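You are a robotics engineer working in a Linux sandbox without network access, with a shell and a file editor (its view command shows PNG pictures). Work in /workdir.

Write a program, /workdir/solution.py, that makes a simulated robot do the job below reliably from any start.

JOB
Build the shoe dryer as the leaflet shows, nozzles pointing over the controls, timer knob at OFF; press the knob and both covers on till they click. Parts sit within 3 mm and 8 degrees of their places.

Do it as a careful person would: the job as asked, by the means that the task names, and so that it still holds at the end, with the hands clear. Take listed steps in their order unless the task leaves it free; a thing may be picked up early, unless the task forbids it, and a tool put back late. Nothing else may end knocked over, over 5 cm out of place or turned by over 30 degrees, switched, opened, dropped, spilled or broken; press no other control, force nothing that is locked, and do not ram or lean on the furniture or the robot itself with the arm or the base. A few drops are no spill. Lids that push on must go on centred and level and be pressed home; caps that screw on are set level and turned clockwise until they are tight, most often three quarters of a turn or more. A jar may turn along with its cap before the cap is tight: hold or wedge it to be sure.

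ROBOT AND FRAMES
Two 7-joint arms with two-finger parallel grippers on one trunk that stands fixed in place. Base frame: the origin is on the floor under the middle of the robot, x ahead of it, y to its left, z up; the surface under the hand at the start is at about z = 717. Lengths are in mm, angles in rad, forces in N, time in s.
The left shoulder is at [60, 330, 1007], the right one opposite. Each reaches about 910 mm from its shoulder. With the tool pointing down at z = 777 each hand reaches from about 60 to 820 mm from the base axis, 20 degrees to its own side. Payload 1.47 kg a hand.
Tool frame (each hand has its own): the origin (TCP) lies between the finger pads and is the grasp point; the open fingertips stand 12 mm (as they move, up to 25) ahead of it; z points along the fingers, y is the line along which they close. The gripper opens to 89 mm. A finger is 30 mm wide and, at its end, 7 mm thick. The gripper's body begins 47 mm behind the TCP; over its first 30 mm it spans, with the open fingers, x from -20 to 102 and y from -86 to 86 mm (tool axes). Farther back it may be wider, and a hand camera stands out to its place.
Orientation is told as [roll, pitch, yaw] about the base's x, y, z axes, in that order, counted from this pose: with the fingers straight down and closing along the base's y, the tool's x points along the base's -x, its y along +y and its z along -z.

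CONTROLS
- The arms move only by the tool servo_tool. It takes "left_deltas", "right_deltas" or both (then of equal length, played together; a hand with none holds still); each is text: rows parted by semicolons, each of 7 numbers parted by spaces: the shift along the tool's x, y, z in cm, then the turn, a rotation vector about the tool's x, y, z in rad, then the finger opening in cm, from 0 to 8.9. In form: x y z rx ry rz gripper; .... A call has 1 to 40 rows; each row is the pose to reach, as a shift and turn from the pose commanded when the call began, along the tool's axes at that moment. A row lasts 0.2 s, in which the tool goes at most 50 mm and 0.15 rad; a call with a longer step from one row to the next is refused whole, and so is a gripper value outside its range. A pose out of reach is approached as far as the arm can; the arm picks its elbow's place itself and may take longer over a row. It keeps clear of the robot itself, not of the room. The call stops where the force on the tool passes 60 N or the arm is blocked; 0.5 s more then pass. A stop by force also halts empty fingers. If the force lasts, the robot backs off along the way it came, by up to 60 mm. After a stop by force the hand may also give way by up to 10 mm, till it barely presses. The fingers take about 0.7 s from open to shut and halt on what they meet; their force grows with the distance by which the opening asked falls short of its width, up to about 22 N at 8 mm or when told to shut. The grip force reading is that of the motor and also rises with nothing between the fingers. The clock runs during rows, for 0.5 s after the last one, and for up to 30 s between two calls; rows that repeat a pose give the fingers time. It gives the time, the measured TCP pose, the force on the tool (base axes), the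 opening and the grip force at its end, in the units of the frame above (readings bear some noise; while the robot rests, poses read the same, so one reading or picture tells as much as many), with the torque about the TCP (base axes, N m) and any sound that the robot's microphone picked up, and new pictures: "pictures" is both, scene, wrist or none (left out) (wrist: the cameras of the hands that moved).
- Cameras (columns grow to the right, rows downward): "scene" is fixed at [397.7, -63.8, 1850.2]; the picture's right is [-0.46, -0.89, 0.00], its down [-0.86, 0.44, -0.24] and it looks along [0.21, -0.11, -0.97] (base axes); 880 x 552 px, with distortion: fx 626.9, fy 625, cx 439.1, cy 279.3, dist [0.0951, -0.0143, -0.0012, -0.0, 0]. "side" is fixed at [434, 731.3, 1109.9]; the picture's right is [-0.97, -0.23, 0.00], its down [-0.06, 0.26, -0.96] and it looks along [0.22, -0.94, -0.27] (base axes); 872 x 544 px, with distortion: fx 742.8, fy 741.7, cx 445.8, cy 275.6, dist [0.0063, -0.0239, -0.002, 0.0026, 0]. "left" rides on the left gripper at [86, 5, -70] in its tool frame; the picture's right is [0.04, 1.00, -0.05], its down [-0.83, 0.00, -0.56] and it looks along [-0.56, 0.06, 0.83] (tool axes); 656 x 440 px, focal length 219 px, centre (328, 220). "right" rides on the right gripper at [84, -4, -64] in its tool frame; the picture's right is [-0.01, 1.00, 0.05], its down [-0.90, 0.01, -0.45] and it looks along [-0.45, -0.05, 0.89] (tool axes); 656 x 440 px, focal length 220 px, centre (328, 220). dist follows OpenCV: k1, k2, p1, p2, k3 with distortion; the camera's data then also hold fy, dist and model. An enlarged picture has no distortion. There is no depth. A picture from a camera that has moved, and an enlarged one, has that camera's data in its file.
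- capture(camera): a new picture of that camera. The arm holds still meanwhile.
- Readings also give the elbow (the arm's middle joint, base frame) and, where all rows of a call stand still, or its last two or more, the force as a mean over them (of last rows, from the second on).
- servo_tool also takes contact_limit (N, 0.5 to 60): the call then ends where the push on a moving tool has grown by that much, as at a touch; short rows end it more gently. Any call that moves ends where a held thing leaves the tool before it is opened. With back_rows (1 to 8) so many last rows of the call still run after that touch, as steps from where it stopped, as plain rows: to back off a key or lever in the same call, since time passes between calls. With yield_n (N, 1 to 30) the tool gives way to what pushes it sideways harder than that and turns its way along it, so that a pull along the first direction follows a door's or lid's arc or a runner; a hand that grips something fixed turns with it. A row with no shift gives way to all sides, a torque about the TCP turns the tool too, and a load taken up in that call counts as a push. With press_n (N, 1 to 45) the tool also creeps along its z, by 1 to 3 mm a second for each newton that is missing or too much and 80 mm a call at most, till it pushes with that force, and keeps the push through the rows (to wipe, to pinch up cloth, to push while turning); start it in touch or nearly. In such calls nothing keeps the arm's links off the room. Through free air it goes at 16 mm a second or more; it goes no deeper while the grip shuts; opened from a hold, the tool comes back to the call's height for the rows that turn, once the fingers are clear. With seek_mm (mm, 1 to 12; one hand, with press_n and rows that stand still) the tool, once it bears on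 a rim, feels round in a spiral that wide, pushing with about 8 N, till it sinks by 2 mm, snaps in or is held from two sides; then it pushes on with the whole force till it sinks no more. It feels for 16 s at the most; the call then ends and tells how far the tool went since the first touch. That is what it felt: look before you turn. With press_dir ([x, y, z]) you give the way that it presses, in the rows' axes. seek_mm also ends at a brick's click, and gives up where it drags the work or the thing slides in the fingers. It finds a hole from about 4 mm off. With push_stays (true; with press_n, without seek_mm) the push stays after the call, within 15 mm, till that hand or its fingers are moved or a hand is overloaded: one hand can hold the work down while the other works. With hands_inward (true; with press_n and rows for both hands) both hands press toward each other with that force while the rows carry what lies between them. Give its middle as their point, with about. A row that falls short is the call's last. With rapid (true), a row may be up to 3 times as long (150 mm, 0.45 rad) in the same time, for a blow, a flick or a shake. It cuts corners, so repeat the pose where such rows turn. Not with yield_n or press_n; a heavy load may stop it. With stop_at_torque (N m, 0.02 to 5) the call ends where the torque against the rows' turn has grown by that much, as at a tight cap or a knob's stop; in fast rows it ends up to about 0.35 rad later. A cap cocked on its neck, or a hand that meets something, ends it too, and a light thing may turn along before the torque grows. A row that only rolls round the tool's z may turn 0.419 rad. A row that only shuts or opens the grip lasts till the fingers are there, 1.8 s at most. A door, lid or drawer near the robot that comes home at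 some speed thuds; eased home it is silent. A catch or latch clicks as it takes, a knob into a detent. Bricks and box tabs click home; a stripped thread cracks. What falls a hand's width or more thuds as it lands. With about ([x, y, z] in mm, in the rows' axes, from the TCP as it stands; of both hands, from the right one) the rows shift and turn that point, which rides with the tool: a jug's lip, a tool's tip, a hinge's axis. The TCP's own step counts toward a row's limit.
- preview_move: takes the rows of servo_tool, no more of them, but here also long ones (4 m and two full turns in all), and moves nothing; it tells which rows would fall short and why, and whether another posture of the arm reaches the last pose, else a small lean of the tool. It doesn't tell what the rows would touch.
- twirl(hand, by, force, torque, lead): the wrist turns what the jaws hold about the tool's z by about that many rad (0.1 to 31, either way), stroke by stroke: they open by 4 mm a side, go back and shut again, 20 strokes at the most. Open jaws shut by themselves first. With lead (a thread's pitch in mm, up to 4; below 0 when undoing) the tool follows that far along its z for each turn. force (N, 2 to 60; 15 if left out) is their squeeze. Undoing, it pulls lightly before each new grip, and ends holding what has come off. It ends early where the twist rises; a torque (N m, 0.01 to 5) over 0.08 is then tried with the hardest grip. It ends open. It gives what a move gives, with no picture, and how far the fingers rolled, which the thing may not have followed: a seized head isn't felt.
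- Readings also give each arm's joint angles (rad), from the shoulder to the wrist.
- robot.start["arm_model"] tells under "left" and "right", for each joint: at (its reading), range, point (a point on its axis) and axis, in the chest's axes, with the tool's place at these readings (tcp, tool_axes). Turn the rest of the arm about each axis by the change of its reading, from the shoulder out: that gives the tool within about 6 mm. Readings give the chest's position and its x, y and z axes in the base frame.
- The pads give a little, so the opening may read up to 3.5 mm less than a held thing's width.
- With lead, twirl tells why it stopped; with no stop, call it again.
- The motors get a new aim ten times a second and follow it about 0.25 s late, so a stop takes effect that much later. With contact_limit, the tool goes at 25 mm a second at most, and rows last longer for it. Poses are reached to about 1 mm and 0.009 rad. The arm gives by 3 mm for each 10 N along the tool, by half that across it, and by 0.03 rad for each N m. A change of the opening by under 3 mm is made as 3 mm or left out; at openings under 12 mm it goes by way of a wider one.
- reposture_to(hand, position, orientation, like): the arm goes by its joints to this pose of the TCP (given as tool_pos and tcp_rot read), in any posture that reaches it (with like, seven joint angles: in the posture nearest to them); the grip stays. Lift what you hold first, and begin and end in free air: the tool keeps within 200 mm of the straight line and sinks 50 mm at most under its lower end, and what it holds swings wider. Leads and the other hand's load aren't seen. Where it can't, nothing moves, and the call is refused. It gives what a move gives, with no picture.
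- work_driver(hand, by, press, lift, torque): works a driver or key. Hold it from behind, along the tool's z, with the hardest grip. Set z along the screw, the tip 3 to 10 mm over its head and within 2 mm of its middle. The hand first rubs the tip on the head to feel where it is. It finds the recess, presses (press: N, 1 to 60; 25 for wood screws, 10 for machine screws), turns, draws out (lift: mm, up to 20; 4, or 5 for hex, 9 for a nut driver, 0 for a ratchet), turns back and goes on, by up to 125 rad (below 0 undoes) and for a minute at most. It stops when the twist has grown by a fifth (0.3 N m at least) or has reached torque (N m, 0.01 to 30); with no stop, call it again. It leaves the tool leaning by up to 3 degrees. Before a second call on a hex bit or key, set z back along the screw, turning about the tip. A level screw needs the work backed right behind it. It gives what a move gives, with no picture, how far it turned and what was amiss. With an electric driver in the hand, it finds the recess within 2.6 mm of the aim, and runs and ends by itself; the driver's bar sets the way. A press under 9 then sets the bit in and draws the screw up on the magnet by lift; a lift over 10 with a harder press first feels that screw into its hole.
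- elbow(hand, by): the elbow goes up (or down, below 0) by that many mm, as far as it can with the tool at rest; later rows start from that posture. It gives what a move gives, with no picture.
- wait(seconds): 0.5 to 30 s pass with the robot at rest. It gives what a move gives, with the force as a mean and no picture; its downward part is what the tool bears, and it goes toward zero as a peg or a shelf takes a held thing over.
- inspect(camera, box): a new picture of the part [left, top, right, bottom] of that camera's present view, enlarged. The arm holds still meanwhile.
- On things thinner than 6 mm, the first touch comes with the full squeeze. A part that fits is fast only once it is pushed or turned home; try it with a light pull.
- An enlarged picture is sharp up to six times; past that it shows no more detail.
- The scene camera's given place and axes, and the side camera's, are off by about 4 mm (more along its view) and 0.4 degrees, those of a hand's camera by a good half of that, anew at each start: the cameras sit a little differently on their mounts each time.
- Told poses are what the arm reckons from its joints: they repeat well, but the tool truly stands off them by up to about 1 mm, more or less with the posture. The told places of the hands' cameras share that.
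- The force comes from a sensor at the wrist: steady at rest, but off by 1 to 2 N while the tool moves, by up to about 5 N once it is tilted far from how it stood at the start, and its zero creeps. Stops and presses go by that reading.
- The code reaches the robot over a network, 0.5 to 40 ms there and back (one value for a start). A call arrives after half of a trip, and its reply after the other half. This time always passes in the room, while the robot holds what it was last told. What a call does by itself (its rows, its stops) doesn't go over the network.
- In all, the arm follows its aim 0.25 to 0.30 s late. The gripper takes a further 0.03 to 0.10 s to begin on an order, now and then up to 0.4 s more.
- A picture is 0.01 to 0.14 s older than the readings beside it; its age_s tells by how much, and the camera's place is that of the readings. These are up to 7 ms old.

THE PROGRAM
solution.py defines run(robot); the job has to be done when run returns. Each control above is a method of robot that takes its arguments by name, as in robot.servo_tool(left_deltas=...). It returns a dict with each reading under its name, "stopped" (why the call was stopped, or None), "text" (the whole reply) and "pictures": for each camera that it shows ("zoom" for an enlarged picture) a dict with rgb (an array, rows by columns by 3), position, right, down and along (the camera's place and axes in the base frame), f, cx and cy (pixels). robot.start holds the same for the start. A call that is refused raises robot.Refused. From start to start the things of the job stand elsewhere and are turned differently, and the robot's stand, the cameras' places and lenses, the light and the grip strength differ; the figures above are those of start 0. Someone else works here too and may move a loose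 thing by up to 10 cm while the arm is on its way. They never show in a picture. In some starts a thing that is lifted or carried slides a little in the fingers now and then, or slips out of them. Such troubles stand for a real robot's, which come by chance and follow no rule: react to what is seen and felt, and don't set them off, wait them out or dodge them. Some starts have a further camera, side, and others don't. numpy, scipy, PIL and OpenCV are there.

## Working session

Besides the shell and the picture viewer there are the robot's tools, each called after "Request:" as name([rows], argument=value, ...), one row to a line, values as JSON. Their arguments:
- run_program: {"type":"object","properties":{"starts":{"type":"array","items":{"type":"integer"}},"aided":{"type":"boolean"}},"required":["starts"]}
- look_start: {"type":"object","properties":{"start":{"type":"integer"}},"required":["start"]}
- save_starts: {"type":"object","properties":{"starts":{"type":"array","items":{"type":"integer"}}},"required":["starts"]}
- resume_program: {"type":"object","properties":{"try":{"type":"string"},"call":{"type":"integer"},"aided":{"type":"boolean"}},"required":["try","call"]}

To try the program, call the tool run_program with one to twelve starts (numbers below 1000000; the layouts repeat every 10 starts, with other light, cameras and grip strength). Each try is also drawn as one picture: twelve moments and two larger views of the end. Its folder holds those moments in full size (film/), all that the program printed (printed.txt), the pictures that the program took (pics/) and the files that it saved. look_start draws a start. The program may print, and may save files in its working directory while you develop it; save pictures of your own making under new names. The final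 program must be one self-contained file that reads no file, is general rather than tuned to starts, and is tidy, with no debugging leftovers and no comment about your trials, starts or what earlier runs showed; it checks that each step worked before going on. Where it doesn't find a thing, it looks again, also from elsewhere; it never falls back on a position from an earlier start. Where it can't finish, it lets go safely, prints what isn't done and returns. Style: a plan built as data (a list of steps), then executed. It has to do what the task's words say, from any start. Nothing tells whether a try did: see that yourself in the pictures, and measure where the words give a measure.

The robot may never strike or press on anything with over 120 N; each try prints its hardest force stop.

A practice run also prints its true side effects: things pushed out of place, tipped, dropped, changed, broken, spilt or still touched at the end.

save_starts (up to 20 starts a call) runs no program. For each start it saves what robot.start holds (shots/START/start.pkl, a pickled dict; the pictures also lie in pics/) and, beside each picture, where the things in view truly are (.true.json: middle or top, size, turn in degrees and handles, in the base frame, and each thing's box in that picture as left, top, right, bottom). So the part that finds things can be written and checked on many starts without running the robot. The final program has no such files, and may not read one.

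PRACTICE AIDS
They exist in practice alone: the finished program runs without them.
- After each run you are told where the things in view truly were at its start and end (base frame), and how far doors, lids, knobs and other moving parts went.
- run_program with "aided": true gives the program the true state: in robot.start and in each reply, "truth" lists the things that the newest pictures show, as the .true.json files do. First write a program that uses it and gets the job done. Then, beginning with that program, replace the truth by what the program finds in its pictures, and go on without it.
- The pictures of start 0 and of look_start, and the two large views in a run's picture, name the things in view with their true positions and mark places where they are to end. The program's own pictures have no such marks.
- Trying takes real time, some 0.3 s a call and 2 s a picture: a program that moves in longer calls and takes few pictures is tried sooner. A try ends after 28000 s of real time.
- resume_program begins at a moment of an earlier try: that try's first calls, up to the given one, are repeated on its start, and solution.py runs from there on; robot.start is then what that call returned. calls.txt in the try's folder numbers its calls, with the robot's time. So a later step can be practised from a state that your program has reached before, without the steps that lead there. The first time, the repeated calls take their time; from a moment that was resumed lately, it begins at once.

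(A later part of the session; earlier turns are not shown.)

View /workdir/v/a.jpg

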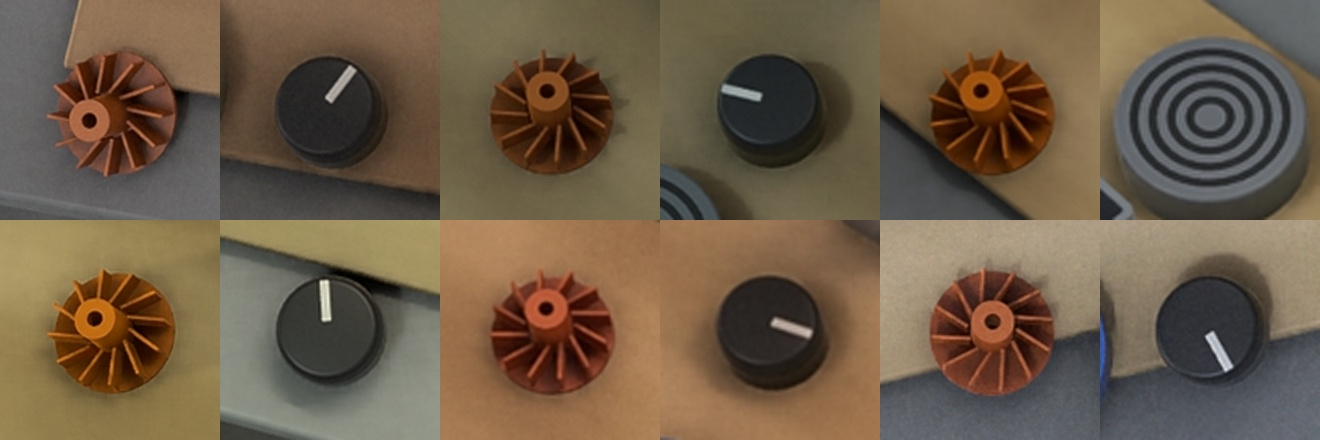

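```bash
cd /workdir && ls && wc -l src/*.py && cat build.sh && cat src/a_geom.py src/b_shape.py src/c_kit.py
```

```text
__pycache__
bak
build.sh
dev
exp
pics
runs
shots
solution.py
src
start0
v
   139 src/a_geom.py
   147 src/b_shape.py
   198 src/c_kit.py
   160 src/d_edges.py
   263 src/e_arm.py
   232 src/f_scene.py
   226 src/g_search.py
   218 src/h_room.py
    37 src/i_steps.py
   329 src/j_plan.py
   276 src/k_eyes.py
   220 src/l_work.py
   100 src/z_dev.py
  2545 total
#!/bin/bash
# build.sh dev [extra files...] | final
cd /workdir
if [ "$1" = final ]; then
  cat $(ls src/[a-y]_*.py) | grep -v '#DEV$' > solution.py
else
  shift
  cat $(ls src/[a-y]_*.py) src/z_dev.py "$@" > solution.py
fi
python3 -m py_compile solution.py && wc -l solution.py
"""Builds the shoe dryer with two arms, from pictures and touch alone."""
import contextlib
import copy
import functools
import itertools
import re
from dataclasses import dataclass, field

import cv2
import numpy as np
from scipy import ndimage, sparse
from scipy.optimize import least_squares
from scipy.spatial import ConvexHull, cKDTree
from scipy.spatial.transform import Rotation

# ======================================================================================
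# Poses and cameras. Lengths are in mm; a pose is a 4 x 4 matrix.
# ======================================================================================

X, Y, Z = np.eye(3)
HANDS = ("left", "right")
TOOL_DOWN = np.diag([-1.0, 1.0, -1.0])


class Trouble(Exception):
    """A step did not work out."""


def unit(v):
    v = np.asarray(v, float)
    return v / np.maximum(np.linalg.norm(v, axis=-1, keepdims=True), 1e-12)


def length(v):
    return np.linalg.norm(v, axis=-1)


def rot(vector):
    return Rotation.from_rotvec(vector).as_matrix()


def rotvec(matrix):
    return Rotation.from_matrix(matrix).as_rotvec()


def pose(position=(0, 0, 0), rotation=None):
    T = np.eye(4)
    T[:3, 3] = position
    if rotation is not None:
        T[:3, :3] = rotation
    return T


def spin(angle):
    return pose(rotation=rot(Z * angle))


def inv(T):
    return np.linalg.inv(T)


def apply(T, points):
    return np.asarray(points) @ T[:3, :3].T + T[:3, 3]


def shifted(T, by):
    T = T.copy()
    T[..., :3, 3] += by
    return T


def turned(T, vector, about):
    """T turned by a rotation vector about a point, both in T's outer frame."""
    R = rot(vector)
    return pose(about - R @ about, R) @ T


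def gap(A, B):
    """Distance and angle between two poses."""
    return length(A[:3, 3] - B[:3, 3]), length(rotvec(A[:3, :3].T @ B[:3, :3]))


def heading(v):
    return np.arctan2(v[1], v[0])


def wrap(angle, period=2 * np.pi):
    return (angle + period / 2) % period - period / 2


def swing(a, b):
    """The shortest rotation vector that takes direction a to direction b."""
    axis = np.cross(a, b)
    angle = np.arctan2(length(axis), np.dot(a, b))
    if length(axis) < 1e-9:
        axis = np.cross(a, X if abs(a[0]) < 0.9 else Y)
    return unit(axis) * angle


class View:
    """A picture without distortion, and the camera that took it."""

    def __init__(self, picture, correction=None):
        rgb = np.ascontiguousarray(np.maximum(picture["rgb"], 1) * picture.get("covered", 1), dtype=np.uint8)
        self.f = float(picture["f"])
        self.centre = np.array([picture["cx"], picture["cy"]], float) - 0.5
        if picture.get("dist") is not None:
            ideal = np.array([[self.f, 0, self.centre[0]], [0, self.f, self.centre[1]], [0, 0, 1]])
            real = ideal.copy()
            real[1, 1] = picture.get("fy", self.f)
            rgb = cv2.undistort(rgb, real, np.array(picture["dist"], float), None, ideal)
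        self.rgb = rgb
        self.size = np.array(rgb.shape[1::-1])
        u, _, vt = np.linalg.svd(np.column_stack([picture["right"], picture["down"], picture["along"]]))
        self.told = pose(picture["position"], u @ vt)
        self.correct(np.eye(4) if correction is None else correction)

    def correct(self, correction):
        self.pose = self.told @ correction
        self.eye = self.pose[:3, 3]

    def local(self, points):
        return (np.asarray(points) - self.eye) @ self.pose[:3, :3]

    def project(self, points):
        p = self.local(points)
        return p[..., :2] / np.maximum(p[..., 2:], 1.0) * self.f + self.centre

    def rays(self, pixels):
        p = (np.asarray(pixels, float) - self.centre) / self.f
        return unit(np.concatenate([p, np.ones(p.shape[:-1] + (1,))], -1) @ self.pose[:3, :3].T)

    def on_level(self, pixels, z):
        """Where the rays of these pixels meet the level plane at height z."""
        d = self.rays(pixels)
        return self.eye + d * ((z - self.eye[2]) / np.minimum(d[..., 2:], -1e-6))

    def shows(self, pixels, margin=0):
        return np.all((pixels >= margin) & (pixels <= self.size - 1 - margin), axis=-1)


# ======================================================================================
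# Shapes: triangle meshes with the lines that a camera sees of them
# ======================================================================================

def circle(diameter, z, x=0.0, y=0.0):
    a = (np.arange(32) + 0.5) * np.pi / 16
    r = 0.5015 * diameter
    return np.column_stack([x + r * np.cos(a), y + r * np.sin(a), np.full(32, z)])


def oblong(width, depth, z, corner=0.0, x=0.0, y=0.0, per_corner=1):
    """A rectangle, counter-clockwise, with so many points on each rounded corner."""
    points = []
    for k, (sx, sy) in enumerate([(1, 1), (-1, 1), (-1, -1), (1, -1)]):
        for a in (k + np.linspace(0, 1, per_corner)) * np.pi / 2:
            points.append([x + sx * (width / 2 - corner) + corner * np.cos(a),
                           y + sy * (depth / 2 - corner) + corner * np.sin(a), z])
    return np.array(points)


def loft(rings, bored=False):
    """The skin over rings, from the outer foot upward. Bored: the last joins the first."""
    n, m = len(rings[0]), len(rings)
    faces = []
    for k in range(m if bored else m - 1):
        for i in range(n):
            low, high, j = k * n, (k + 1) % m * n, (i + 1) % n
            faces += [(low + i, low + j, high + j), (low + i, high + j, high + i)]
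    if not bored:
        top = (m - 1) * n
        for i in range(1, n - 1):
            faces += [(0, i + 1, i), (top, top + i, top + i + 1)]
    return np.vstack(rings), np.array(faces)


def hull(points):
    points = np.asarray(points, float)
    skin = ConvexHull(points)
    faces = skin.simplices.copy()
    a, b, c = points[faces].transpose(1, 0, 2)
    inward = np.sum(np.cross(b - a, c - a) * skin.equations[:, :3], 1) < 0
    faces[inward] = faces[inward, ::-1]
    return points, faces


def topped(rings, points):
    """A loft whose last ring carries the hull of itself and these points."""
    n = len(rings[-1])
    lower, lower_faces = loft(rings)
    upper, upper_faces = hull(np.vstack([rings[-1], points]))
    shared = len(lower) - n
    faces = [lower_faces[lower_faces.min(1) < shared], upper_faces[upper_faces.max(1) >= n] + shared]
    return np.vstack([lower[:shared], upper]), np.vstack(faces)


def box(low, high):
    return hull(list(itertools.product(*zip(low, high))))


def thin_out(points, spacing):
    """Indices of one point in each cell of a grid."""
    return np.sort(np.unique(np.floor(points / spacing + 0.5), axis=0, return_index=True)[1])


class Shape:
    """Solids, and marks on them: (ring, shade), with shade -1 for dark inside, 1 for light."""

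    def __init__(self, solids, marks=(), spacing=1.6):
        starts = np.cumsum([0] + [len(v) for v, _ in solids] + [len(r) for r, _ in marks])
        self.vertices = np.vstack([v for v, _ in solids] + [r for r, _ in marks])
        faces = np.vstack([f + start for (_, f), start in zip(solids, starts)])
        self.triangles = self.vertices[faces]
        a, b, c = self.triangles.transpose(1, 0, 2)
        self.areas = length(np.cross(b - a, c - a)) / 2
        self.normals = unit(np.cross(b - a, c - a))
        self.middle = (self.vertices.min(0) + self.vertices.max(0)) / 2
        self.radius = length(self.vertices - self.middle).max()
        self.corners = self.vertices[ConvexHull(self.vertices).vertices]
        self.spacing = spacing
        if spacing:
            volumes = np.linalg.det(self.triangles)
            self.weight_at = volumes @ self.triangles.sum(1) / 4 / volumes.sum()
            self._sample_lines(faces, marks, starts[len(solids):])
            self.skin, self.skin_normals = self.scatter(4.0)
            rim = np.vstack([self.corners, self.points])
            self.cloud = np.vstack([rim[thin_out(rim, 2.5)], self.skin])

    def _sample_lines(self, faces, marks, starts):
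        owner = {(f[k], f[(k + 1) % 3]): n for n, f in enumerate(faces.tolist()) for k in range(3)}
        lines = []
        for (i, j), n in owner.items():
            if i < j and (j, i) in owner:
                left, right = self.normals[n], self.normals[owner[j, i]]
                if left @ right < 0.9999:
                    lines.append((i, j, left, right, 0))
        for (ring, shade), start in zip(marks, starts):
            normal = unit(np.cross(ring, np.roll(ring, -1, 0)).sum(0))
            lines += [(start + i, start + (i + 1) % len(ring), normal, normal, shade) for i in range(len(ring))]
        first, last, left, right, shade = map(np.array, zip(*lines))
        span = self.vertices[last] - self.vertices[first]
        counts = np.floor(length(span) / self.spacing + 0.6).astype(int)
        line = np.repeat(np.arange(len(lines)), counts)
        along = np.concatenate([(np.arange(n) + 0.5) / max(n, 1) for n in counts])
        self.points = self.vertices[first[line]] + along[:, None] * span[line]
        self.tangents = unit(span[line])
        self.left, self.right, self.shade = left[line], right[line], shade[line]
        self.sharp = np.sum(self.left * self.right, 1) < 0.55
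        self.ends = first[line], last[line], along  #DEV

    def scatter(self, spacing):
        """Points all over the skin, in no order, and the normals there."""
        dice = np.random.default_rng(0)
        face = dice.choice(len(self.areas), int(8 * self.areas.sum() / spacing ** 2), p=self.areas / self.areas.sum())
        points = np.einsum("nk,nkd->nd", dice.dirichlet([1, 1, 1], len(face)), self.triangles[face])
        keep = thin_out(points, spacing)
        return points[keep], self.normals[face[keep]]

    def hides(self, eye, points):
        """Which points lie behind this shape as seen from the eye; all in its own frame."""
        sight = points - eye
        distance = length(sight)
        middle = self.middle - eye
        reach = np.clip(sight @ middle / distance, 0, distance)
        near = length(sight * (reach / distance)[:, None] - middle) < self.radius
        hidden = np.zeros(len(points), bool)
        if near.any():
            a, b, c = (self.triangles - eye).transpose(1, 0, 2)
            volume = np.sum(a * np.cross(b, c), 1)
            front = volume < -1e-3
            a, b, c, volume = a[front], b[front], c[front], volume[front, None]
            u, v, w = (sight[near] @ (np.cross(p, q) / volume).T for p, q in ((b, c), (c, a), (a, b)))
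            behind = u + v + w > 1 + 1.2 / distance[near, None]
            hidden[near] = (behind & (u >= 0) & (v >= 0) & (w >= 0)).any(1)
        return hidden

    def lines_seen(self, eye):
        """Indices of the line points in sight of the eye, and how much each is to be trusted."""
        sight = unit(eye - self.points)
        left, right = np.sum(sight * self.left, 1), np.sum(sight * self.right, 1)
        outline = left * right < 0
        facing = np.minimum(left, right)
        trust = np.where(self.shade != 0, 1.0 * (facing > 0.25), outline + 0.4 * (self.sharp & (facing > 0.05)))
        index = np.flatnonzero(trust)
        index = index[~self.hides(eye, self.points[index])]
        return index, trust[index]


# ======================================================================================
# The kit. Sizes are those of a kit of scale 1; the scale is measured on the dryer's base.
# A part's origin is the middle of its foot; the base's is the middle of its top face,
# with x along the row of spigots and y from the controls toward the spigots.
# ======================================================================================

BASE_SIZE, BASE_HEIGHT = np.array([289.1, 144.4]), 45.7
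BOARD_THICKNESS = 8.0
SPIGOTS = [(k * 71.35, 35.8) for k in (-1.5, -0.5, 0.5, 1.5)]
SPIGOT_HEIGHT, HOLDER_HEIGHT = 24.1, 14.8
WELL, POCKET, SHAFT = (0.0, -36.6), (86.65, -36.55), (-86.7, -36.55)
WELL_WIDTH, WELL_DEPTH, POCKET_DEPTH = 44.4, 30.2, 9.2
CUP_FLOOR, FILTER_PLUG, NOZZLE_PLUG = 2.9, 2.6, 15.7
TUBE_LENGTH = {"short tube": 76.7, "long tube": 134.6}
BALL = unit([v for v in itertools.product((-1, 0, 1), repeat=3) if any(v)])


def rounded(width, depth, z, corner):
    return oblong(width, depth, z, corner, per_corner=3)


def spigot(width, depth, height, x=0.0, y=0.0):
    steps = [(0, 0), (0, height - 3.4), (2.8, height)]
    return loft([oblong(width - less, depth - less, z, 0, x, y) for less, z in steps])


def lathed(profile, at=(0, 0), bored=False):
    return loft([circle(diameter, z, *at) for diameter, z in profile], bored)


def base_form():
    body = loft([oblong(*BASE_SIZE, z, 11.7, per_corner=8) for z in (-42.4, -0.1)]
                + [circle(WELL_WIDTH, z, *WELL) for z in (0, -WELL_DEPTH)])
    shaft = lathed([(5.6, 0), (5.6, 8), (3.6, 10)], SHAFT)
    spindle = lathed([(5, -WELL_DEPTH), (5, -12), (3, -10)], WELL)
    marks = [(oblong(15.3, 9.5, SPIGOT_HEIGHT + 0.1, 0, *at), -1) for at in SPIGOTS]
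    marks.append((oblong(35.7, 24.1, 0, 0, *POCKET), -1))
    return [body, shaft, spindle] + [spigot(23.3, 17.4, SPIGOT_HEIGHT, *at) for at in SPIGOTS], marks


def fan_form():
    wheel = lathed([(40.5, 0), (40.5, 1.9), (13.6, 1.9), (13.6, 26), (5.4, 26), (5.4, 0)], bored=True)
    blades = [loft([apply(spin(k * np.pi / 6), oblong(11.2, 1.1, z, 0, 13.6, 3.84)) for z in (1.9, 12.5)])
              for k in range(12)]
    return [wheel] + blades, []


def cedar_form():
    steps = [(1.4, 0), (0, 1.9), (0, 20.5), (3.5, 22.2)]
    return [loft([oblong(34.5 - less, 23 - less, z) for less, z in steps])], []


def filter_form():
    body = lathed([(41, 0), (43.5, FILTER_PLUG), (48.2, FILTER_PLUG), (48.2, 13.2), (45.8, 14.4)])
    return [body], [(circle(40.5, 14.4), 1)]


def knob_form():
    body = lathed([(6, 9), (6, 0), (30.6, 0), (30.6, 10.9), (28.9, 16.4), (27.4, 17.3)])
    return [body], [(oblong(2.6, 11.6, 17.7, 0, 0, 7.7), 1)]


def intake_form():
    body = lathed([(49, 12.5), (49, 0), (54.9, 0), (54.9, 16.3), (53.3, 17.4)])
    rings = [(circle(11.54 + 10.58 * k + 2.64 * side, 17.5), -side) for k in range(4) for side in (-1, 1)]
    return [body], rings


def lid_form():
    steps = [(35.3, 23.8, 13), (35.3, 23.8, 0), (41.3, 29.8, 0), (41.3, 29.8, 16.4), (40.2, 28.7, 17)]
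    return [loft([oblong(*step) for step in steps])], [(oblong(2.4, 19.35, 17.1, 0, 6.75 * k), -1) for k in range(-2, 3)]


def cup_form():
    wall = [circle(*step) for step in [(53.9, 0), (53.9, 12.5), (48.9, 12.5), (48.9, CUP_FLOOR)]]
    hole = [oblong(24 + more, 18.2 + more, z, 0.05, per_corner=8) for more, z in [(0, CUP_FLOOR), (2.4, 0)]]
    return [loft(wall + hole, bored=True)], []


def tube_form(height):
    steps = [(28.9, 23, 0, 2.6), (28.9, 23, height, 2.6), (24, 18.2, height, 0.05), (24, 18.2, 0, 0.05)]
    return [loft([rounded(*step) for step in steps], bored=True)], []


def nozzle_form():
    neck = [(20.5, 14.6, 0, 0.05), (23.3, 17.5, 2.9, 0.05), (23.3, 17.5, NOZZLE_PLUG, 0.05),
            (25.9, 20.2, NOZZLE_PLUG, 1), (28.9, 23.2, 18, 3.4), (28.9, 23.2, 34.5, 3.4)]
    head = [(14.8, 6, 47), (17.2, -14.2, 63.9), (17.5, -33.7, 65.6), (14, -34.2, 71.1), (12.1, -46.4, 73.8)]
    points = np.vstack([[side * x, y, z] + 1.9 * BALL for x, y, z in head for side in (1, -1)])
    slits = [(oblong(3.15, 8.2, 75.3, 0, 5.78 * k, -44.1), -1) for k in (-1.5, -0.5, 0.5, 1.5)]
    return [topped([rounded(*step) for step in neck], points)], slits


def holder_form():
    steps = [(40.3, 34.2, 0), (40.3, 34.2, HOLDER_HEIGHT), (24.1, 18.2, HOLDER_HEIGHT), (24.1, 18.2, 0)]
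    return [loft([oblong(*step) for step in steps], bored=True)], []


@dataclass
class Grip:
    """Two parallel faces to pinch: the closing axis, their distance, and their extent across and in z."""
    axis: np.ndarray
    width: float
    across: tuple
    height: tuple


@dataclass(eq=False)
class Kind:
    name: str
    colour: str
    form: tuple
    turns: int                                  # like positions in a full turn about z
    usual: list                                 # own directions that commonly point down
    unusual: list = field(default_factory=list)
    grips: list = field(default_factory=list)
    is_round: bool = False                      # gripped alike from all sides

    def scaled(self, scale):
        solids, marks = self.form
        self.scale = scale
        self.shape = Shape([(v * scale, f) for v, f in solids], [(r * scale, s) for r, s in marks],
                           spacing=2.5 if self.name == "base" else 1.6)
        self.rests = [self._rest(down) for down in self.usual + self.unusual]
        return self

    def _rest(self, down):
        """The pose, on the plane z = 0 and centred on the origin, of lying with about this side down."""
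        shape, down = self.shape, unit(down)
        if abs(down).max() < 1:
            facets = ConvexHull(shape.corners - shape.weight_at).equations
            feet = -facets[:, 3:] * facets[:, :3]
            stable = facets[(feet @ facets[:, :3].T + facets[:, 3]).max(1) < 0.01, :3]
            down = stable[np.argmax(stable @ down)]
        return self.grounded(rot(swing(down, -Z)))

    def lies_as_usual(self, T):
        return any(rest[2, :3] @ T[2, :3] > 0.8 for rest in self.rests[:len(self.usual)])

    def grounded(self, rotation):
        T = pose(rotation=rotation)
        return shifted(T, -np.r_[apply(T, self.shape.middle)[:2], apply(T, self.shape.corners)[:, 2].min()])


def tube_kind(name):
    top = TUBE_LENGTH[name]
    spans = [(top - 24, top), (top - 44, top - 20), (20, 44), (0, 24)]
    grips = [grip for span in spans for grip in (Grip(X, 28.9, (-9, 9), span), Grip(Y, 23, (-12, 12), span))]
    return Kind(name, "grey", tube_form(top), 2, [-Z], [X, Y], grips)


def make_kinds(scale):
    kinds = [
        Kind("base", "white", base_form(), 1, [-Z]),
        Kind("drip cup", "blue", cup_form(), 2, [-Z], [Z, X, Y], [Grip(X, 53.9, (0, 0), (0, 12.5))], True),
        Kind("air filter", "green", filter_form(), 24, [-Z], [Z, Y], [Grip(X, 48.2, (0, 0), (2.6, 13.2))], True),
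        Kind("nozzle", "red", nozzle_form(), 1, [-Z, (0, -0.87, -0.5), (1, 0, -0.1), (-1, 0, -0.1)],
             [(0, 0.64, 0.77)],
             [Grip(X, 38.6, (-33.7, -14.2), (64.7, 64.7)), Grip(X, 28.9, (-8, 8), (18, 34.5)),
              Grip(Y, 23.2, (-11, 11), (18, 34.5))]),
        Kind("fan wheel", "red", fan_form(), 12, [-Z], [(0, 0.7, 0.7), (0, 1, 0.1)],
             [Grip(X, 13.6, (0, 0), (13.5, 26)), Grip(X, 40.5, (0, 0), (0, 6))], True),
        Kind("intake cover", "grey", intake_form(), 24, [-Z], [Z, Y], [Grip(X, 54.9, (0, 0), (0, 16.3))], True),
        Kind("cedar cover", "grey", lid_form(), 2, [-Z], [Z, X, Y],
             [Grip(X, 41.3, (-14, 14), (0, 16.4)), Grip(Y, 29.8, (-20, 20), (0, 16.4))]),
        tube_kind("long tube"),
        tube_kind("short tube"),
        Kind("cedar block", "red", cedar_form(), 2, [-Z], [Z, X, Y],
             [Grip(X, 34.5, (-11, 11), (2, 20.5)), Grip(Y, 23, (-17, 17), (2, 20.5))]),
        Kind("timer knob", "black", knob_form(), 1, [-Z], [Z, Y], [Grip(X, 30.6, (0, 0), (0, 14.5))], True),
        Kind("holder", "wood", holder_form(), 2, [-Z]),
        Kind("peg", "wood", ([spigot(22, 16.2, 13.5)], []), 2, [-Z]),
    ]
    return {kind.name: kind.scaled(scale) for kind in kinds}


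@dataclass(eq=False)
class Thing:
    kind: Kind
    pose: np.ndarray = None     # None while its place is not known
    fitted: bool = False
    failed_grasps: list = field(default_factory=list)
    checks: int = 0             # how often it was checked in its seat since it was put there
    clicked: bool = False

    @property
    def middle(self):
        return apply(self.pose, self.kind.shape.middle)

    @property
    def body(self):
        return self.kind.shape, self.pose

    @property
    def corners(self):
        return apply(self.pose, self.kind.shape.corners)
```

```bash
cd /workdir && cat src/d_edges.py src/e_arm.py
```

```text
# ======================================================================================
# Fitting shapes to the edges in pictures
# ======================================================================================

OPPONENT = np.array([[0.33, 0.34, 0.33], [1.3, -1.3, 0.0], [0.55, 0.55, -1.1]], np.float32)


class Photo(View):
    """A view prepared for edge search. Screens are (shape, pose) pairs that block the sight.

    Pure black stands for places that the picture does not cover.
    """

    def __init__(self, picture, correction=None, screens=(), error=0.2, palette=None):
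        super().__init__(picture, correction)
        self.screens, self.error, self.palette = list(screens), error, palette
        self._blurred = {}

    def crop(self, points, margin=0.0, grain=0.0):
        """The part round these points, with pixels of at least this size; None if it is out of view."""
        points = points[self.local(points)[:, 2] > 20]
        if not len(points):
            return None
        own = self.grain(points.mean(0))
        pixels = self.project(points)
        low, high = np.clip([pixels.min(0) - margin / own, pixels.max(0) + margin / own], 0, self.size).astype(int)
        shrink = min(1.0, own / max(grain, 1e-6))
        if (high - low).min() * shrink < 12:
            return None
        part = copy.copy(self)
        part.rgb = cv2.resize(self.rgb[low[1]:high[1], low[0]:high[0]], None, None, shrink, shrink, cv2.INTER_AREA)
        part.f, part.centre = self.f * shrink, (self.centre - low + 0.5) * shrink - 0.5
        part.size, part._blurred = np.array(part.rgb.shape[1::-1]), {}
        return part

    def blurred(self, sigma):
        level = max(0, int(round(2 * np.log2(max(sigma, 0.1) / 0.8))))
        if level not in self._blurred:
            self._blurred[level] = cv2.GaussianBlur(self.rgb.astype(np.float32), (0, 0), 0.8 * 2 ** (level / 2))
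        return self._blurred[level]

    def open_to(self, points, others=()):
        """Which points lie in the picture with nothing known before them."""
        pixels = self.project(points)
        clear = self.shows(pixels, 3) & (self.local(points)[:, 2] > 10)
        clear[clear] = self.rgb[tuple(pixels[clear, ::-1].astype(int).T)].any(1)
        for shape, T in [*self.screens, *others]:
            back = inv(T)
            clear[clear] = ~shape.hides(apply(back, self.eye), apply(back, points[clear]))
        return clear

    def lines_of(self, shape, T, others=()):
        index, trust = shape.lines_seen(apply(inv(T), self.eye))
        clear = self.open_to(apply(T, shape.points[index]), others)
        return index[clear], trust[clear]

    def match(self, shape, T, index, reach):
        """For each line point, the nearest good edge within reach (mm).

        Gives the normal of the plane through the eye and that edge, and the edge's clearness.
        """
        points, tangents = apply(T, shape.points[index]), shape.tangents[index] @ T[:3, :3].T
        pixels = self.project(points)
        along = unit(self.project(points + 0.1 * tangents) - pixels)
        across = along[:, ::-1] * [1, -1]
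        aside = unit(np.cross(points - self.eye, tangents))
        per_mm = np.abs(np.sum((self.project(points + aside) - pixels) * across, 1))
        step = np.maximum(reach * per_mm / 8, 0.3)
        sigma = max(0.8, 0.8 * np.median(step))
        slots = np.arange(-9, 10)
        centres = pixels[:, None] + (step[:, None] * slots)[..., None] * across[:, None]
        image = self.blurred(sigma)

        def tone(ahead, beside):
            at = (centres + sigma * (ahead * along + beside * across)[:, None]).astype(np.float32)
            return cv2.remap(image, at, None, cv2.INTER_LINEAR, borderMode=cv2.BORDER_REPLICATE)

        a, b, c, d = tone(1.5, 1), tone(-1.5, 1), tone(1.5, -1), tone(-1.5, -1)
        level = (a + d).mean(1, keepdims=True) / 2 + 18
        rise, drift = (a + b - c - d) / (2 * level) @ OPPONENT.T, (a + c - b - d) / (3 * level) @ OPPONENT.T
        strength = np.maximum(length(rise) - length(drift), 0)
        strength *= shape.shade[index, None] * rise[..., 0] >= 0
        before, here, after = strength[:, :-2], strength[:, 1:-1], strength[:, 2:]
        clearness = here ** 2 / (here ** 2 + 0.035 ** 2) * ((here >= before) & (here > after))
        best = np.argmax(clearness * here ** 0.35 * np.exp(-0.5 * (slots[1:-1] / 5.5) ** 2), 1)
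        rows = np.arange(len(index))
        before, here, after = before[rows, best], here[rows, best], after[rows, best]
        fine = np.clip((after - before) / np.maximum(2 * (2 * here - before - after), 1e-6), -0.5, 0.5)
        found = pixels + ((slots[1:-1][best] + fine) * step)[:, None] * across
        return unit(np.cross(self.rays(found), tangents)), clearness[rows, best]

    def grain(self, point):
        """The size of a pixel at this point."""
        return self.local(point)[2] / self.f


@dataclass
class Fit:
    pose: np.ndarray
    support: float      # share of the lines in sight that lie on an edge
    seen: float         # length of the lines in sight
    doubt: float        # standard error of the place, in its worst direction


def nudged(T, step, about):
    return shifted(turned(T, step[3:], about), step[:3])


def edge_support(shape, T, photos, lines, least_slack=0.55):
    good = total = 0.0
    for photo, (index, trust) in zip(photos, lines):
        if len(index):
            slack = max(least_slack, 1.1 * photo.grain(T[:3, 3]), photo.error)
            planes, clearness = photo.match(shape, T, index, 1.8 * slack)
            miss = np.sum(planes * (apply(T, shape.points[index]) - photo.eye), 1)
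            good += np.sum(trust * clearness / (1 + (miss / slack) ** 4))
            total += trust.sum()
    return good / max(total, 1.0), total * shape.spacing


def fit_shape(shape, T, photos, stiffness, others=(), reaches=(4, 2.5, 1.5, 1, 0.7), prior=None):
    """Moves the pose T till the shape's lines lie on the photos' edges.

    A spring of this 6 x 6 stiffness (shift of the middle, then turn) ties it to the prior.
    """
    prior = T if prior is None else prior
    lines, lines_at, information = None, T, stiffness
    for reach in reaches:
        if lines is None or np.dot(gap(T, lines_at), (1, 40)) > 2:
            lines, lines_at = [photo.lines_of(shape, T, others) for photo in photos], T
        found = [(shape.points[index], trust, *photo.match(shape, T, index, reach), photo)
                 for photo, (index, trust) in zip(photos, lines) if len(index)]
        if not found:
            break
        own = np.vstack([f[0] for f in found])
        planes = np.vstack([f[2] for f in found])
        levels = np.concatenate([f[2] @ f[4].eye for f in found])
        noise = np.concatenate([np.full(len(f[0]), np.hypot(f[4].error, 0.5 * f[4].grain(T[:3, 3]))) for f in found])
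        trust = np.concatenate([f[1] * f[3] for f in found]) * shape.spacing / 8 / noise ** 2
        for width in (0.6, 0.4, 0.3):
            points, middle = apply(T, own), apply(T, shape.middle)
            miss = np.sum(planes * points, 1) - levels
            weight = trust / (1 + (miss / np.maximum(width * reach, 1.5 * noise)) ** 2) ** 2 / max(1, reach) ** 2
            slope = np.hstack([planes, np.cross(points - middle, planes)])
            strain = np.r_[middle - apply(prior, shape.middle), rotvec(T[:3, :3] @ prior[:3, :3].T)]
            information = slope.T @ (slope * weight[:, None]) + stiffness
            T = nudged(T, -np.linalg.solve(information, slope.T @ (weight * miss) + stiffness @ strain), middle)
    if lines is None or np.dot(gap(T, lines_at), (1, 40)) > 1:
        lines = [photo.lines_of(shape, T, others) for photo in photos]
    doubt = np.sqrt(np.linalg.eigvalsh(np.linalg.inv(information)[:3, :3]).max())
    return Fit(T, *edge_support(shape, T, photos, lines), doubt)


def spring(shift, turn, axes=np.eye(3)):
    """Stiffness for these standard errors (mm, degrees) along and about the given axes."""
    frame = np.kron(np.eye(2), axes)
    errors = np.r_[np.broadcast_to(shift, 3), np.radians(np.broadcast_to(turn, 3))]
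    return frame @ np.diag(errors ** -2.0) @ frame.T


# ======================================================================================
# The hand and the arm
# ======================================================================================

PAD_HALF_WIDTH, PAD_LENGTH = 15.0, 38.0
WIDE_OPEN = 88.0
ROW_SHIFT, ROW_TURN, MOST_ROWS = 36.0, 0.13, 40
GIVE = np.array([[0.53, 0, 0.3], [0, 0.6, 0], [0.3, 0, 0.88]])    # of the outstretched arm, in mm per N; x is outward


def fingertips(opening):
    """How far the fingertips stand ahead of the TCP; they swing on links 55 mm long."""
    return np.sqrt(55.0 ** 2 - (np.asarray(opening) / 2 - 9.0) ** 2) - 30.0


def finger_balls(opening):
    """Rows of x, y, z, radius that fill the fingers and their links, in the tool frame."""
    half, tip = opening / 2, fingertips(opening)
    balls = [(x, half + 3.3, tip - back, 3.3) for x in np.linspace(-12.3, 12.3, 6) for back in (3.2, 8, 14, 21, 28, 35)]
    balls += [(x, half + 8, tip - back, 5) for x in (-3.5, 3.5) for back in (13, 20, 27, 34)]
    balls += [(x, half + 9.5, tip - 44, 8.5) for x in (-9, 0, 9)]
    balls += [(x, half / 2 + 14, tip - 57, 9) for x in (-8, 8)]
    balls += [(0, half + 22, tip - 58, 11), (0, 44 + 0.37 * opening, -37 - 0.3 * opening, 11)]
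    return np.vstack([balls, np.array(balls) * [1, -1, 1, 1]])


PALM_BALLS = np.array([(x, y, -59, 14) for x in (-9, 9) for y in (-38, -19, 0, 19, 38)]
                      + [(0, y, -80, 27) for y in (-26, 0, 26)] + [(0, y, -110, 32) for y in (-20, 20)]
                      + [(-33, 0, z, 26) for z in (-92, -106)]
                      + [(0, 0, -145, 42), (0, 0, -180, 44), (0, 0, -215, 50), (0, 0, -255, 54)], float)


def hand_screen(opening):
    """The hand as its own camera sees it."""
    half, tip = opening / 2, fingertips(opening)
    solids = [box((-22, -51, -150), (22, 51, -46))]
    for side in (1, -1):
        for x, inner, outer, back, front in [(16.3, -0.3, 7.3, 40, -0.8), (9, 6, 14, 39, 7), (18, 0, 19, 52, 36),
                                             (12, 10, 43, 76, 44), (17, -10, 18, 76, 48)]:
            solids.append(box((-x, side * (half + inner), tip - back), (x, side * (half + outer), tip - front)))
    return Shape(solids, spacing=0)


def lean_and_yaw(R):
    lean = swing(-Z, R[:, 2])
    return lean, heading((rot(-lean) @ R @ TOOL_DOWN)[:, 0])


def between(A, B, shares, extra_yaw=0.0):
    """Tool poses on the straight way from A to B; lean and yaw change evenly."""
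    (lean_a, yaw_a), (lean_b, yaw_b) = lean_and_yaw(A[:3, :3]), lean_and_yaw(B[:3, :3])
    t = np.asarray(shares, float)[:, None]
    poses = np.tile(np.eye(4), (len(t), 1, 1))
    poses[:, :3, 3] = A[:3, 3] + t * (B[:3, 3] - A[:3, 3])
    yaws = yaw_a + t * (wrap(yaw_b - yaw_a) + extra_yaw)
    poses[:, :3, :3] = rot(lean_a + t * (lean_b - lean_a)) @ rot(yaws * Z) @ TOOL_DOWN
    return poses


def stroke(A, B, shift=ROW_SHIFT, turn=ROW_TURN, extra_yaw=0.0):
    """Poses from A (left out) to B in steps no longer than these, shorter at both ends."""
    probe = between(A, B, np.linspace(0, 1, 9), extra_yaw)
    distance, angle = 8 * np.max([gap(p, q) for p, q in zip(probe, probe[1:])], 0)
    count = int(np.ceil(max(distance / shift, angle / turn, 1e-6)))
    steps = np.r_[0.5, np.ones(count - 1), 0.5]
    return between(A, B, np.cumsum(steps) / count, extra_yaw)


class Arm:
    """One arm: what it can reach, the room it takes, and the calls that move it."""

    def __init__(self, robot, side):
        self.robot, self.side = robot, side
        model = robot.start["arm_model"][side]
        points, axes = np.array(model["point"]), unit(model["axis"])
        tool_z = np.array(model["tool_axes"])[2]
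        self.shoulder = points[1] + robot.start["chest position"]
        self.upper_arm, self.forearm = length(points[3] - points[1]), length(points[5] - points[3])
        self.forearm_kink = np.arccos(abs(axes[4] @ unit(points[5] - points[3])))
        self.tool_length = (model["tcp"] - points[5]) @ tool_z
        self.wrist_offset = length(np.cross(model["tcp"] - points[5], tool_z))
        self.swivel_sense, self.roll_sense = np.sign(axes[0] @ Z), np.sign(axes[6] @ Z)
        self.clicked, self.load, self.load_pose = False, None, None
        self.note(robot.start)
        self.aim, self.asked_opening = self.pose, WIDE_OPEN
        self.lens = View(robot.start["pictures"][side])
        self.mount = inv(self.pose) @ self.lens.told
        self.correction, self.palette = np.eye(4), None
        camera = apply(self.mount, [0, 0, -13])
        bracket = [(*(camera + t * ([28, 0, -125] - camera)), 11) for t in (0.35, 0.55, 0.75)]
        self.palm = np.vstack([PALM_BALLS, [(*camera, 25)], bracket])
        outward = np.sign(self.shoulder[1])
        self.home = pose(self.shoulder + [240, 0, 10], rot(Z * (np.pi - 1.2 * outward)) @ TOOL_DOWN)

    def note(self, reply):
        side = self.side
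        turn = Rotation.from_euler("xyz", reply[f"{side}_tcp_rot"]).as_matrix()
        self.pose = pose(reply[f"{side}_tool_pos"], turn @ TOOL_DOWN)
        self.opening = reply[f"{side}_opening"]
        self.force = np.array(reply[f"{side}_wrist_force"])
        self.joints = np.array(reply[f"{side}_joint angles"])
        self.elbow, self.time = np.array(reply[f"{side}_elbow"]), reply["time"]  #DEV
        self.clicked |= bool(re.search("heard:.*(snap|click)", reply["text"]))
        if self.load:
            self.load.pose = self.pose @ self.load_pose

    def hold(self, thing):
        """From now on the thing rides with the tool."""
        self.load, self.load_pose = thing, inv(self.pose) @ thing.pose

    # ---- reach

    def posture(self, poses):
        """The elbow-up posture for each tool pose."""
        x, z, tcp = poses[:, :3, 0], poses[:, :3, 2], poses[:, :3, 3]
        flange = tcp - self.tool_length * z
        outward = unit((flange - self.shoulder) * [1, 1, 0])
        forearm = unit(outward - 0.3 * Z)
        full = self.upper_arm + self.forearm
        for _ in range(4):
            offset = unit(forearm - z * np.sum(forearm * z, 1, keepdims=True))
            wrist = flange - self.wrist_offset * offset
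            line = wrist - self.shoulder
            span = np.clip(length(line), 100, full - 1)
            rise = np.arctan2(line[:, 2], length(line[:, :2]))
            slope = rise - np.arccos((span ** 2 + self.forearm ** 2 - self.upper_arm ** 2) / (2 * span * self.forearm))
            outward = unit(line * [1, 1, 0])
            forearm = outward * np.cos(slope - self.forearm_kink)[:, None] + Z * np.sin(slope - self.forearm_kink)[:, None]
        elbow = wrist - self.forearm * (outward * np.cos(slope)[:, None] + Z * np.sin(slope)[:, None])
        hinge = np.cross(offset, z)
        return {"wrist": wrist, "elbow": elbow, "hinge": hinge, "slack": full - length(line),
                "bend": np.arccos(np.clip(np.sum(forearm * z, 1), -1, 1)),
                "twist": np.arccos(np.clip(np.sum(hinge * np.cross(Z, outward), 1), -1, 1)),
                "roll": np.arctan2(np.sum(x * hinge, 1), np.sum(x * offset, 1))}

    def strain(self, poses, leeway=0.0):
        """How awkward each pose is for the arm: 0 if easy, infinite if out of reach."""
        p = self.posture(poses)
        roll = np.abs(p["roll"])
        able = ((p["slack"] > 10 - 6 * leeway) & (p["slack"] < 420) & (roll < 2.5 + 0.2 * leeway)
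                & (p["bend"] > np.maximum(0.3, 0.36 * p["twist"]) - 0.2 * leeway) & (p["bend"] < 2.3)
                & (p["twist"] < 1.7 + 0.3 * leeway))
        cost = (np.clip((45 - p["slack"]) / 35, 0, 1) ** 2 + np.clip((roll - 1.8) / 0.9, 0, 1) ** 2
                + np.clip((0.6 - p["bend"]) / 0.3, 0, 1) ** 2 + 0.3 * np.clip(p["twist"] - 0.7, 0, 1))
        return np.where(able, cost, np.inf)

    def balls(self, poses, openings):
        """Centres (pose by ball) and radii of balls that fill the hand, the forearm and the elbow."""
        sizes, which = np.unique(np.broadcast_to(openings, len(poses)), return_inverse=True)
        own = np.array([np.vstack([finger_balls(size), self.palm]) for size in sizes])[which]
        hand = np.einsum("nij,nbj->nbi", poses[:, :3, :3], own[..., :3]) + poses[:, None, :3, 3]
        p = self.posture(poses)
        arm = [p["wrist"] + t * (p["elbow"] - p["wrist"]) + aside * p["hinge"]
               for t, aside in [(0, -35), (0, 35), (0.2, -35), (0.2, 35), (0.4, 0), (0.6, 0), (0.8, 0), (1, 0)]]
        return np.hstack([hand, np.stack(arm, 1)]), np.r_[own[0, :, 3], 52, 52, 52, 52, 60, 65, 75, 125]

    # ---- moving

    def follow(self, poses, opening=None, **options):
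        """Runs the tool through these poses. Gives the reason if the call was stopped."""
        if opening is not None:
            self.asked_opening = float(np.clip(opening, 0, WIDE_OPEN))
        if np.any(np.array(gap(self.aim, poses[0])) > (48, 0.145)):
            poses = [*stroke(self.aim, poses[0]), *poses[1:]]
        for first in range(0, len(poses), MOST_ROWS):
            batch = poses[first:first + MOST_ROWS]
            steps = inv(self.aim) @ np.array(batch)
            rows = np.column_stack([steps[:, :3, 3] / 10, rotvec(steps[:, :3, :3]), [self.asked_opening / 10] * len(steps)])
            text = "; ".join(" ".join(f"{value:.4f}" for value in row) for row in rows)
            reply = self.robot.servo_tool(**{f"{self.side}_deltas": text}, **options)
            self.note(reply)
            log_move(self, batch, options, reply)  #DEV
            distance, angle = gap(batch[-1], self.pose)
            outward = rot(Z * heading(self.pose[:3, 3] - self.shoulder))
            given = outward @ GIVE @ outward.T @ self.force
            if "press_n" in options:
                self.aim = shifted(self.pose, -given)
            else:
                self.aim = self.pose if reply["stopped"] or distance > 3 + length(given) or angle > 0.05 else batch[-1]
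            if self.load and ("left the tool" in str(reply["stopped"]) or self.opening < self.asked_opening + 1.5):
                self.load.pose, self.load = None, None
                raise Trouble("the part slipped out of the fingers")
            if reply["stopped"] or ((distance > 10 or angle > 0.08) and "press_n" not in options):
                return reply["stopped"] or "the tool fell short"
        return None

    def glide(self, target, step=ROW_SHIFT, opening=None, **options):
        return self.follow(stroke(self.aim, target, step), opening, **options)

    def settle_at(self, target):
        """Goes to a pose close by and takes up the error that is left at the foot of the load."""
        for _ in range(3):
            aim = target @ inv(self.pose) @ self.aim
            self.follow([*stroke(self.aim, aim, 15, 0.06), aim])
            if length((self.pose - target)[:2] @ self.load_pose[:, 3]) < 0.6:
                break

    def push_down(self, force, poses=None, slant=0.0, **options):
        """An arm that is aimed straight down also shoves outward as it gives; a slant inward makes up for that."""
        way = (unit(slant * unit((self.shoulder - self.aim[:3, 3]) * [1, 1, 0]) - Z) @ self.aim[:3, :3]).tolist()
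        return self.follow([self.aim] * 4 if poses is None else poses, press_n=force, press_dir=way, **options)

    def set_opening(self, opening):
        self.follow([self.aim], opening)

    def go_home_first(self):
        """Unwinds the wrist where it stands at the start, and goes to the resting pose."""
        unwound = pose(self.pose[:3, 3], rot(Z * (np.pi + heading(self.pose[:3, 3] - self.shoulder))) @ TOOL_DOWN)
        short_way = wrap(lean_and_yaw(unwound[:3, :3])[1] - lean_and_yaw(self.pose[:3, :3])[1])
        laps = np.round((-self.roll_sense * self.joints[6] - short_way) / (2 * np.pi))
        self.follow(stroke(self.aim, unwound, extra_yaw=2 * np.pi * laps), 30)
        self.cruise(stroke(unwound, self.home))

    def cruise(self, poses, opening=None):
        """Follows a way through free air in short stages, so that the elbow never swings far out."""
        hinges = self.posture(np.array([self.aim, *poses]))["hinge"]
        swung = np.cumsum(np.maximum(length(np.diff(hinges, axis=0)), 0.05))
        for stage in np.split(np.array(poses), np.flatnonzero(np.diff(swung // 0.31)) + 1):
            self.straighten()
            if stop := self.follow(stage, opening):
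                return stop
        return self.straighten()

    def straighten(self):
        """Brings the elbow back into the upright plane through the wrist, where the third joint reads zero."""
        if abs(self.joints[2]) < 0.18:
            return
        before = self.joints, self.pose, self.elbow_drift  #DEV
        like = self.joints.copy()
        like[0], like[2] = self.swivel_sense * heading(self.posture(self.pose[None])["wrist"][0] - self.shoulder), 0
        angles = Rotation.from_matrix(self.aim[:3, :3] @ TOOL_DOWN).as_euler("xyz")
        with contextlib.suppress(self.robot.Refused):
            self.note(self.robot.reposture_to(hand=self.side, position=self.aim[:3, 3].tolist(), orientation=angles.tolist(),
                                              like=(like + 0.3 * (like - self.joints)).tolist()))
        log('reposture', self.side, before[0][2], self.joints[2], before[2], self.elbow_drift, gap(before[1], self.pose)[0], np.abs(self.joints - before[0]).max(), 't=%.1f' % self.time)  #DEV

    @property  #DEV
    def elbow_drift(self): return length(self.posture(self.pose[None])["elbow"][0] - self.elbow)  #DEV
  #DEV
    # ---- seeing

    def photo(self, points=None, margin=8.0):
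        """A picture of the hand's camera, enlarged on these points if any."""
        self.lens.told = self.pose @ self.mount
        self.lens.correct(self.correction)
        picture = take_picture(self.robot, self.side, self.lens, points, margin)
        return Photo(picture, self.correction, [(hand_screen(self.opening), self.pose)], palette=self.palette)


def take_picture(robot, camera, lens, points=None, margin=0.0):
    if points is None:
        return robot.capture(camera=camera)["pictures"][camera]
    pixels = lens.project(points)
    border = margin * lens.f / max(lens.local(points)[:, 2].mean(), 30)
    low = np.clip(pixels.min(0) - border, 0, lens.size)
    high = np.clip(pixels.max(0) + border, 0, lens.size)
    if (high - low).min() < 8 or ((high - low) / lens.size).max() > 0.85:
        return take_picture(robot, camera, lens)
    half = np.maximum(high - low, lens.size / 6) / 2
    middle = np.clip((low + high) / 2, half, lens.size - half)
    return robot.inspect(camera=camera, box=[int(v) for v in np.r_[middle - half, middle + half]])["pictures"]["zoom"]
```

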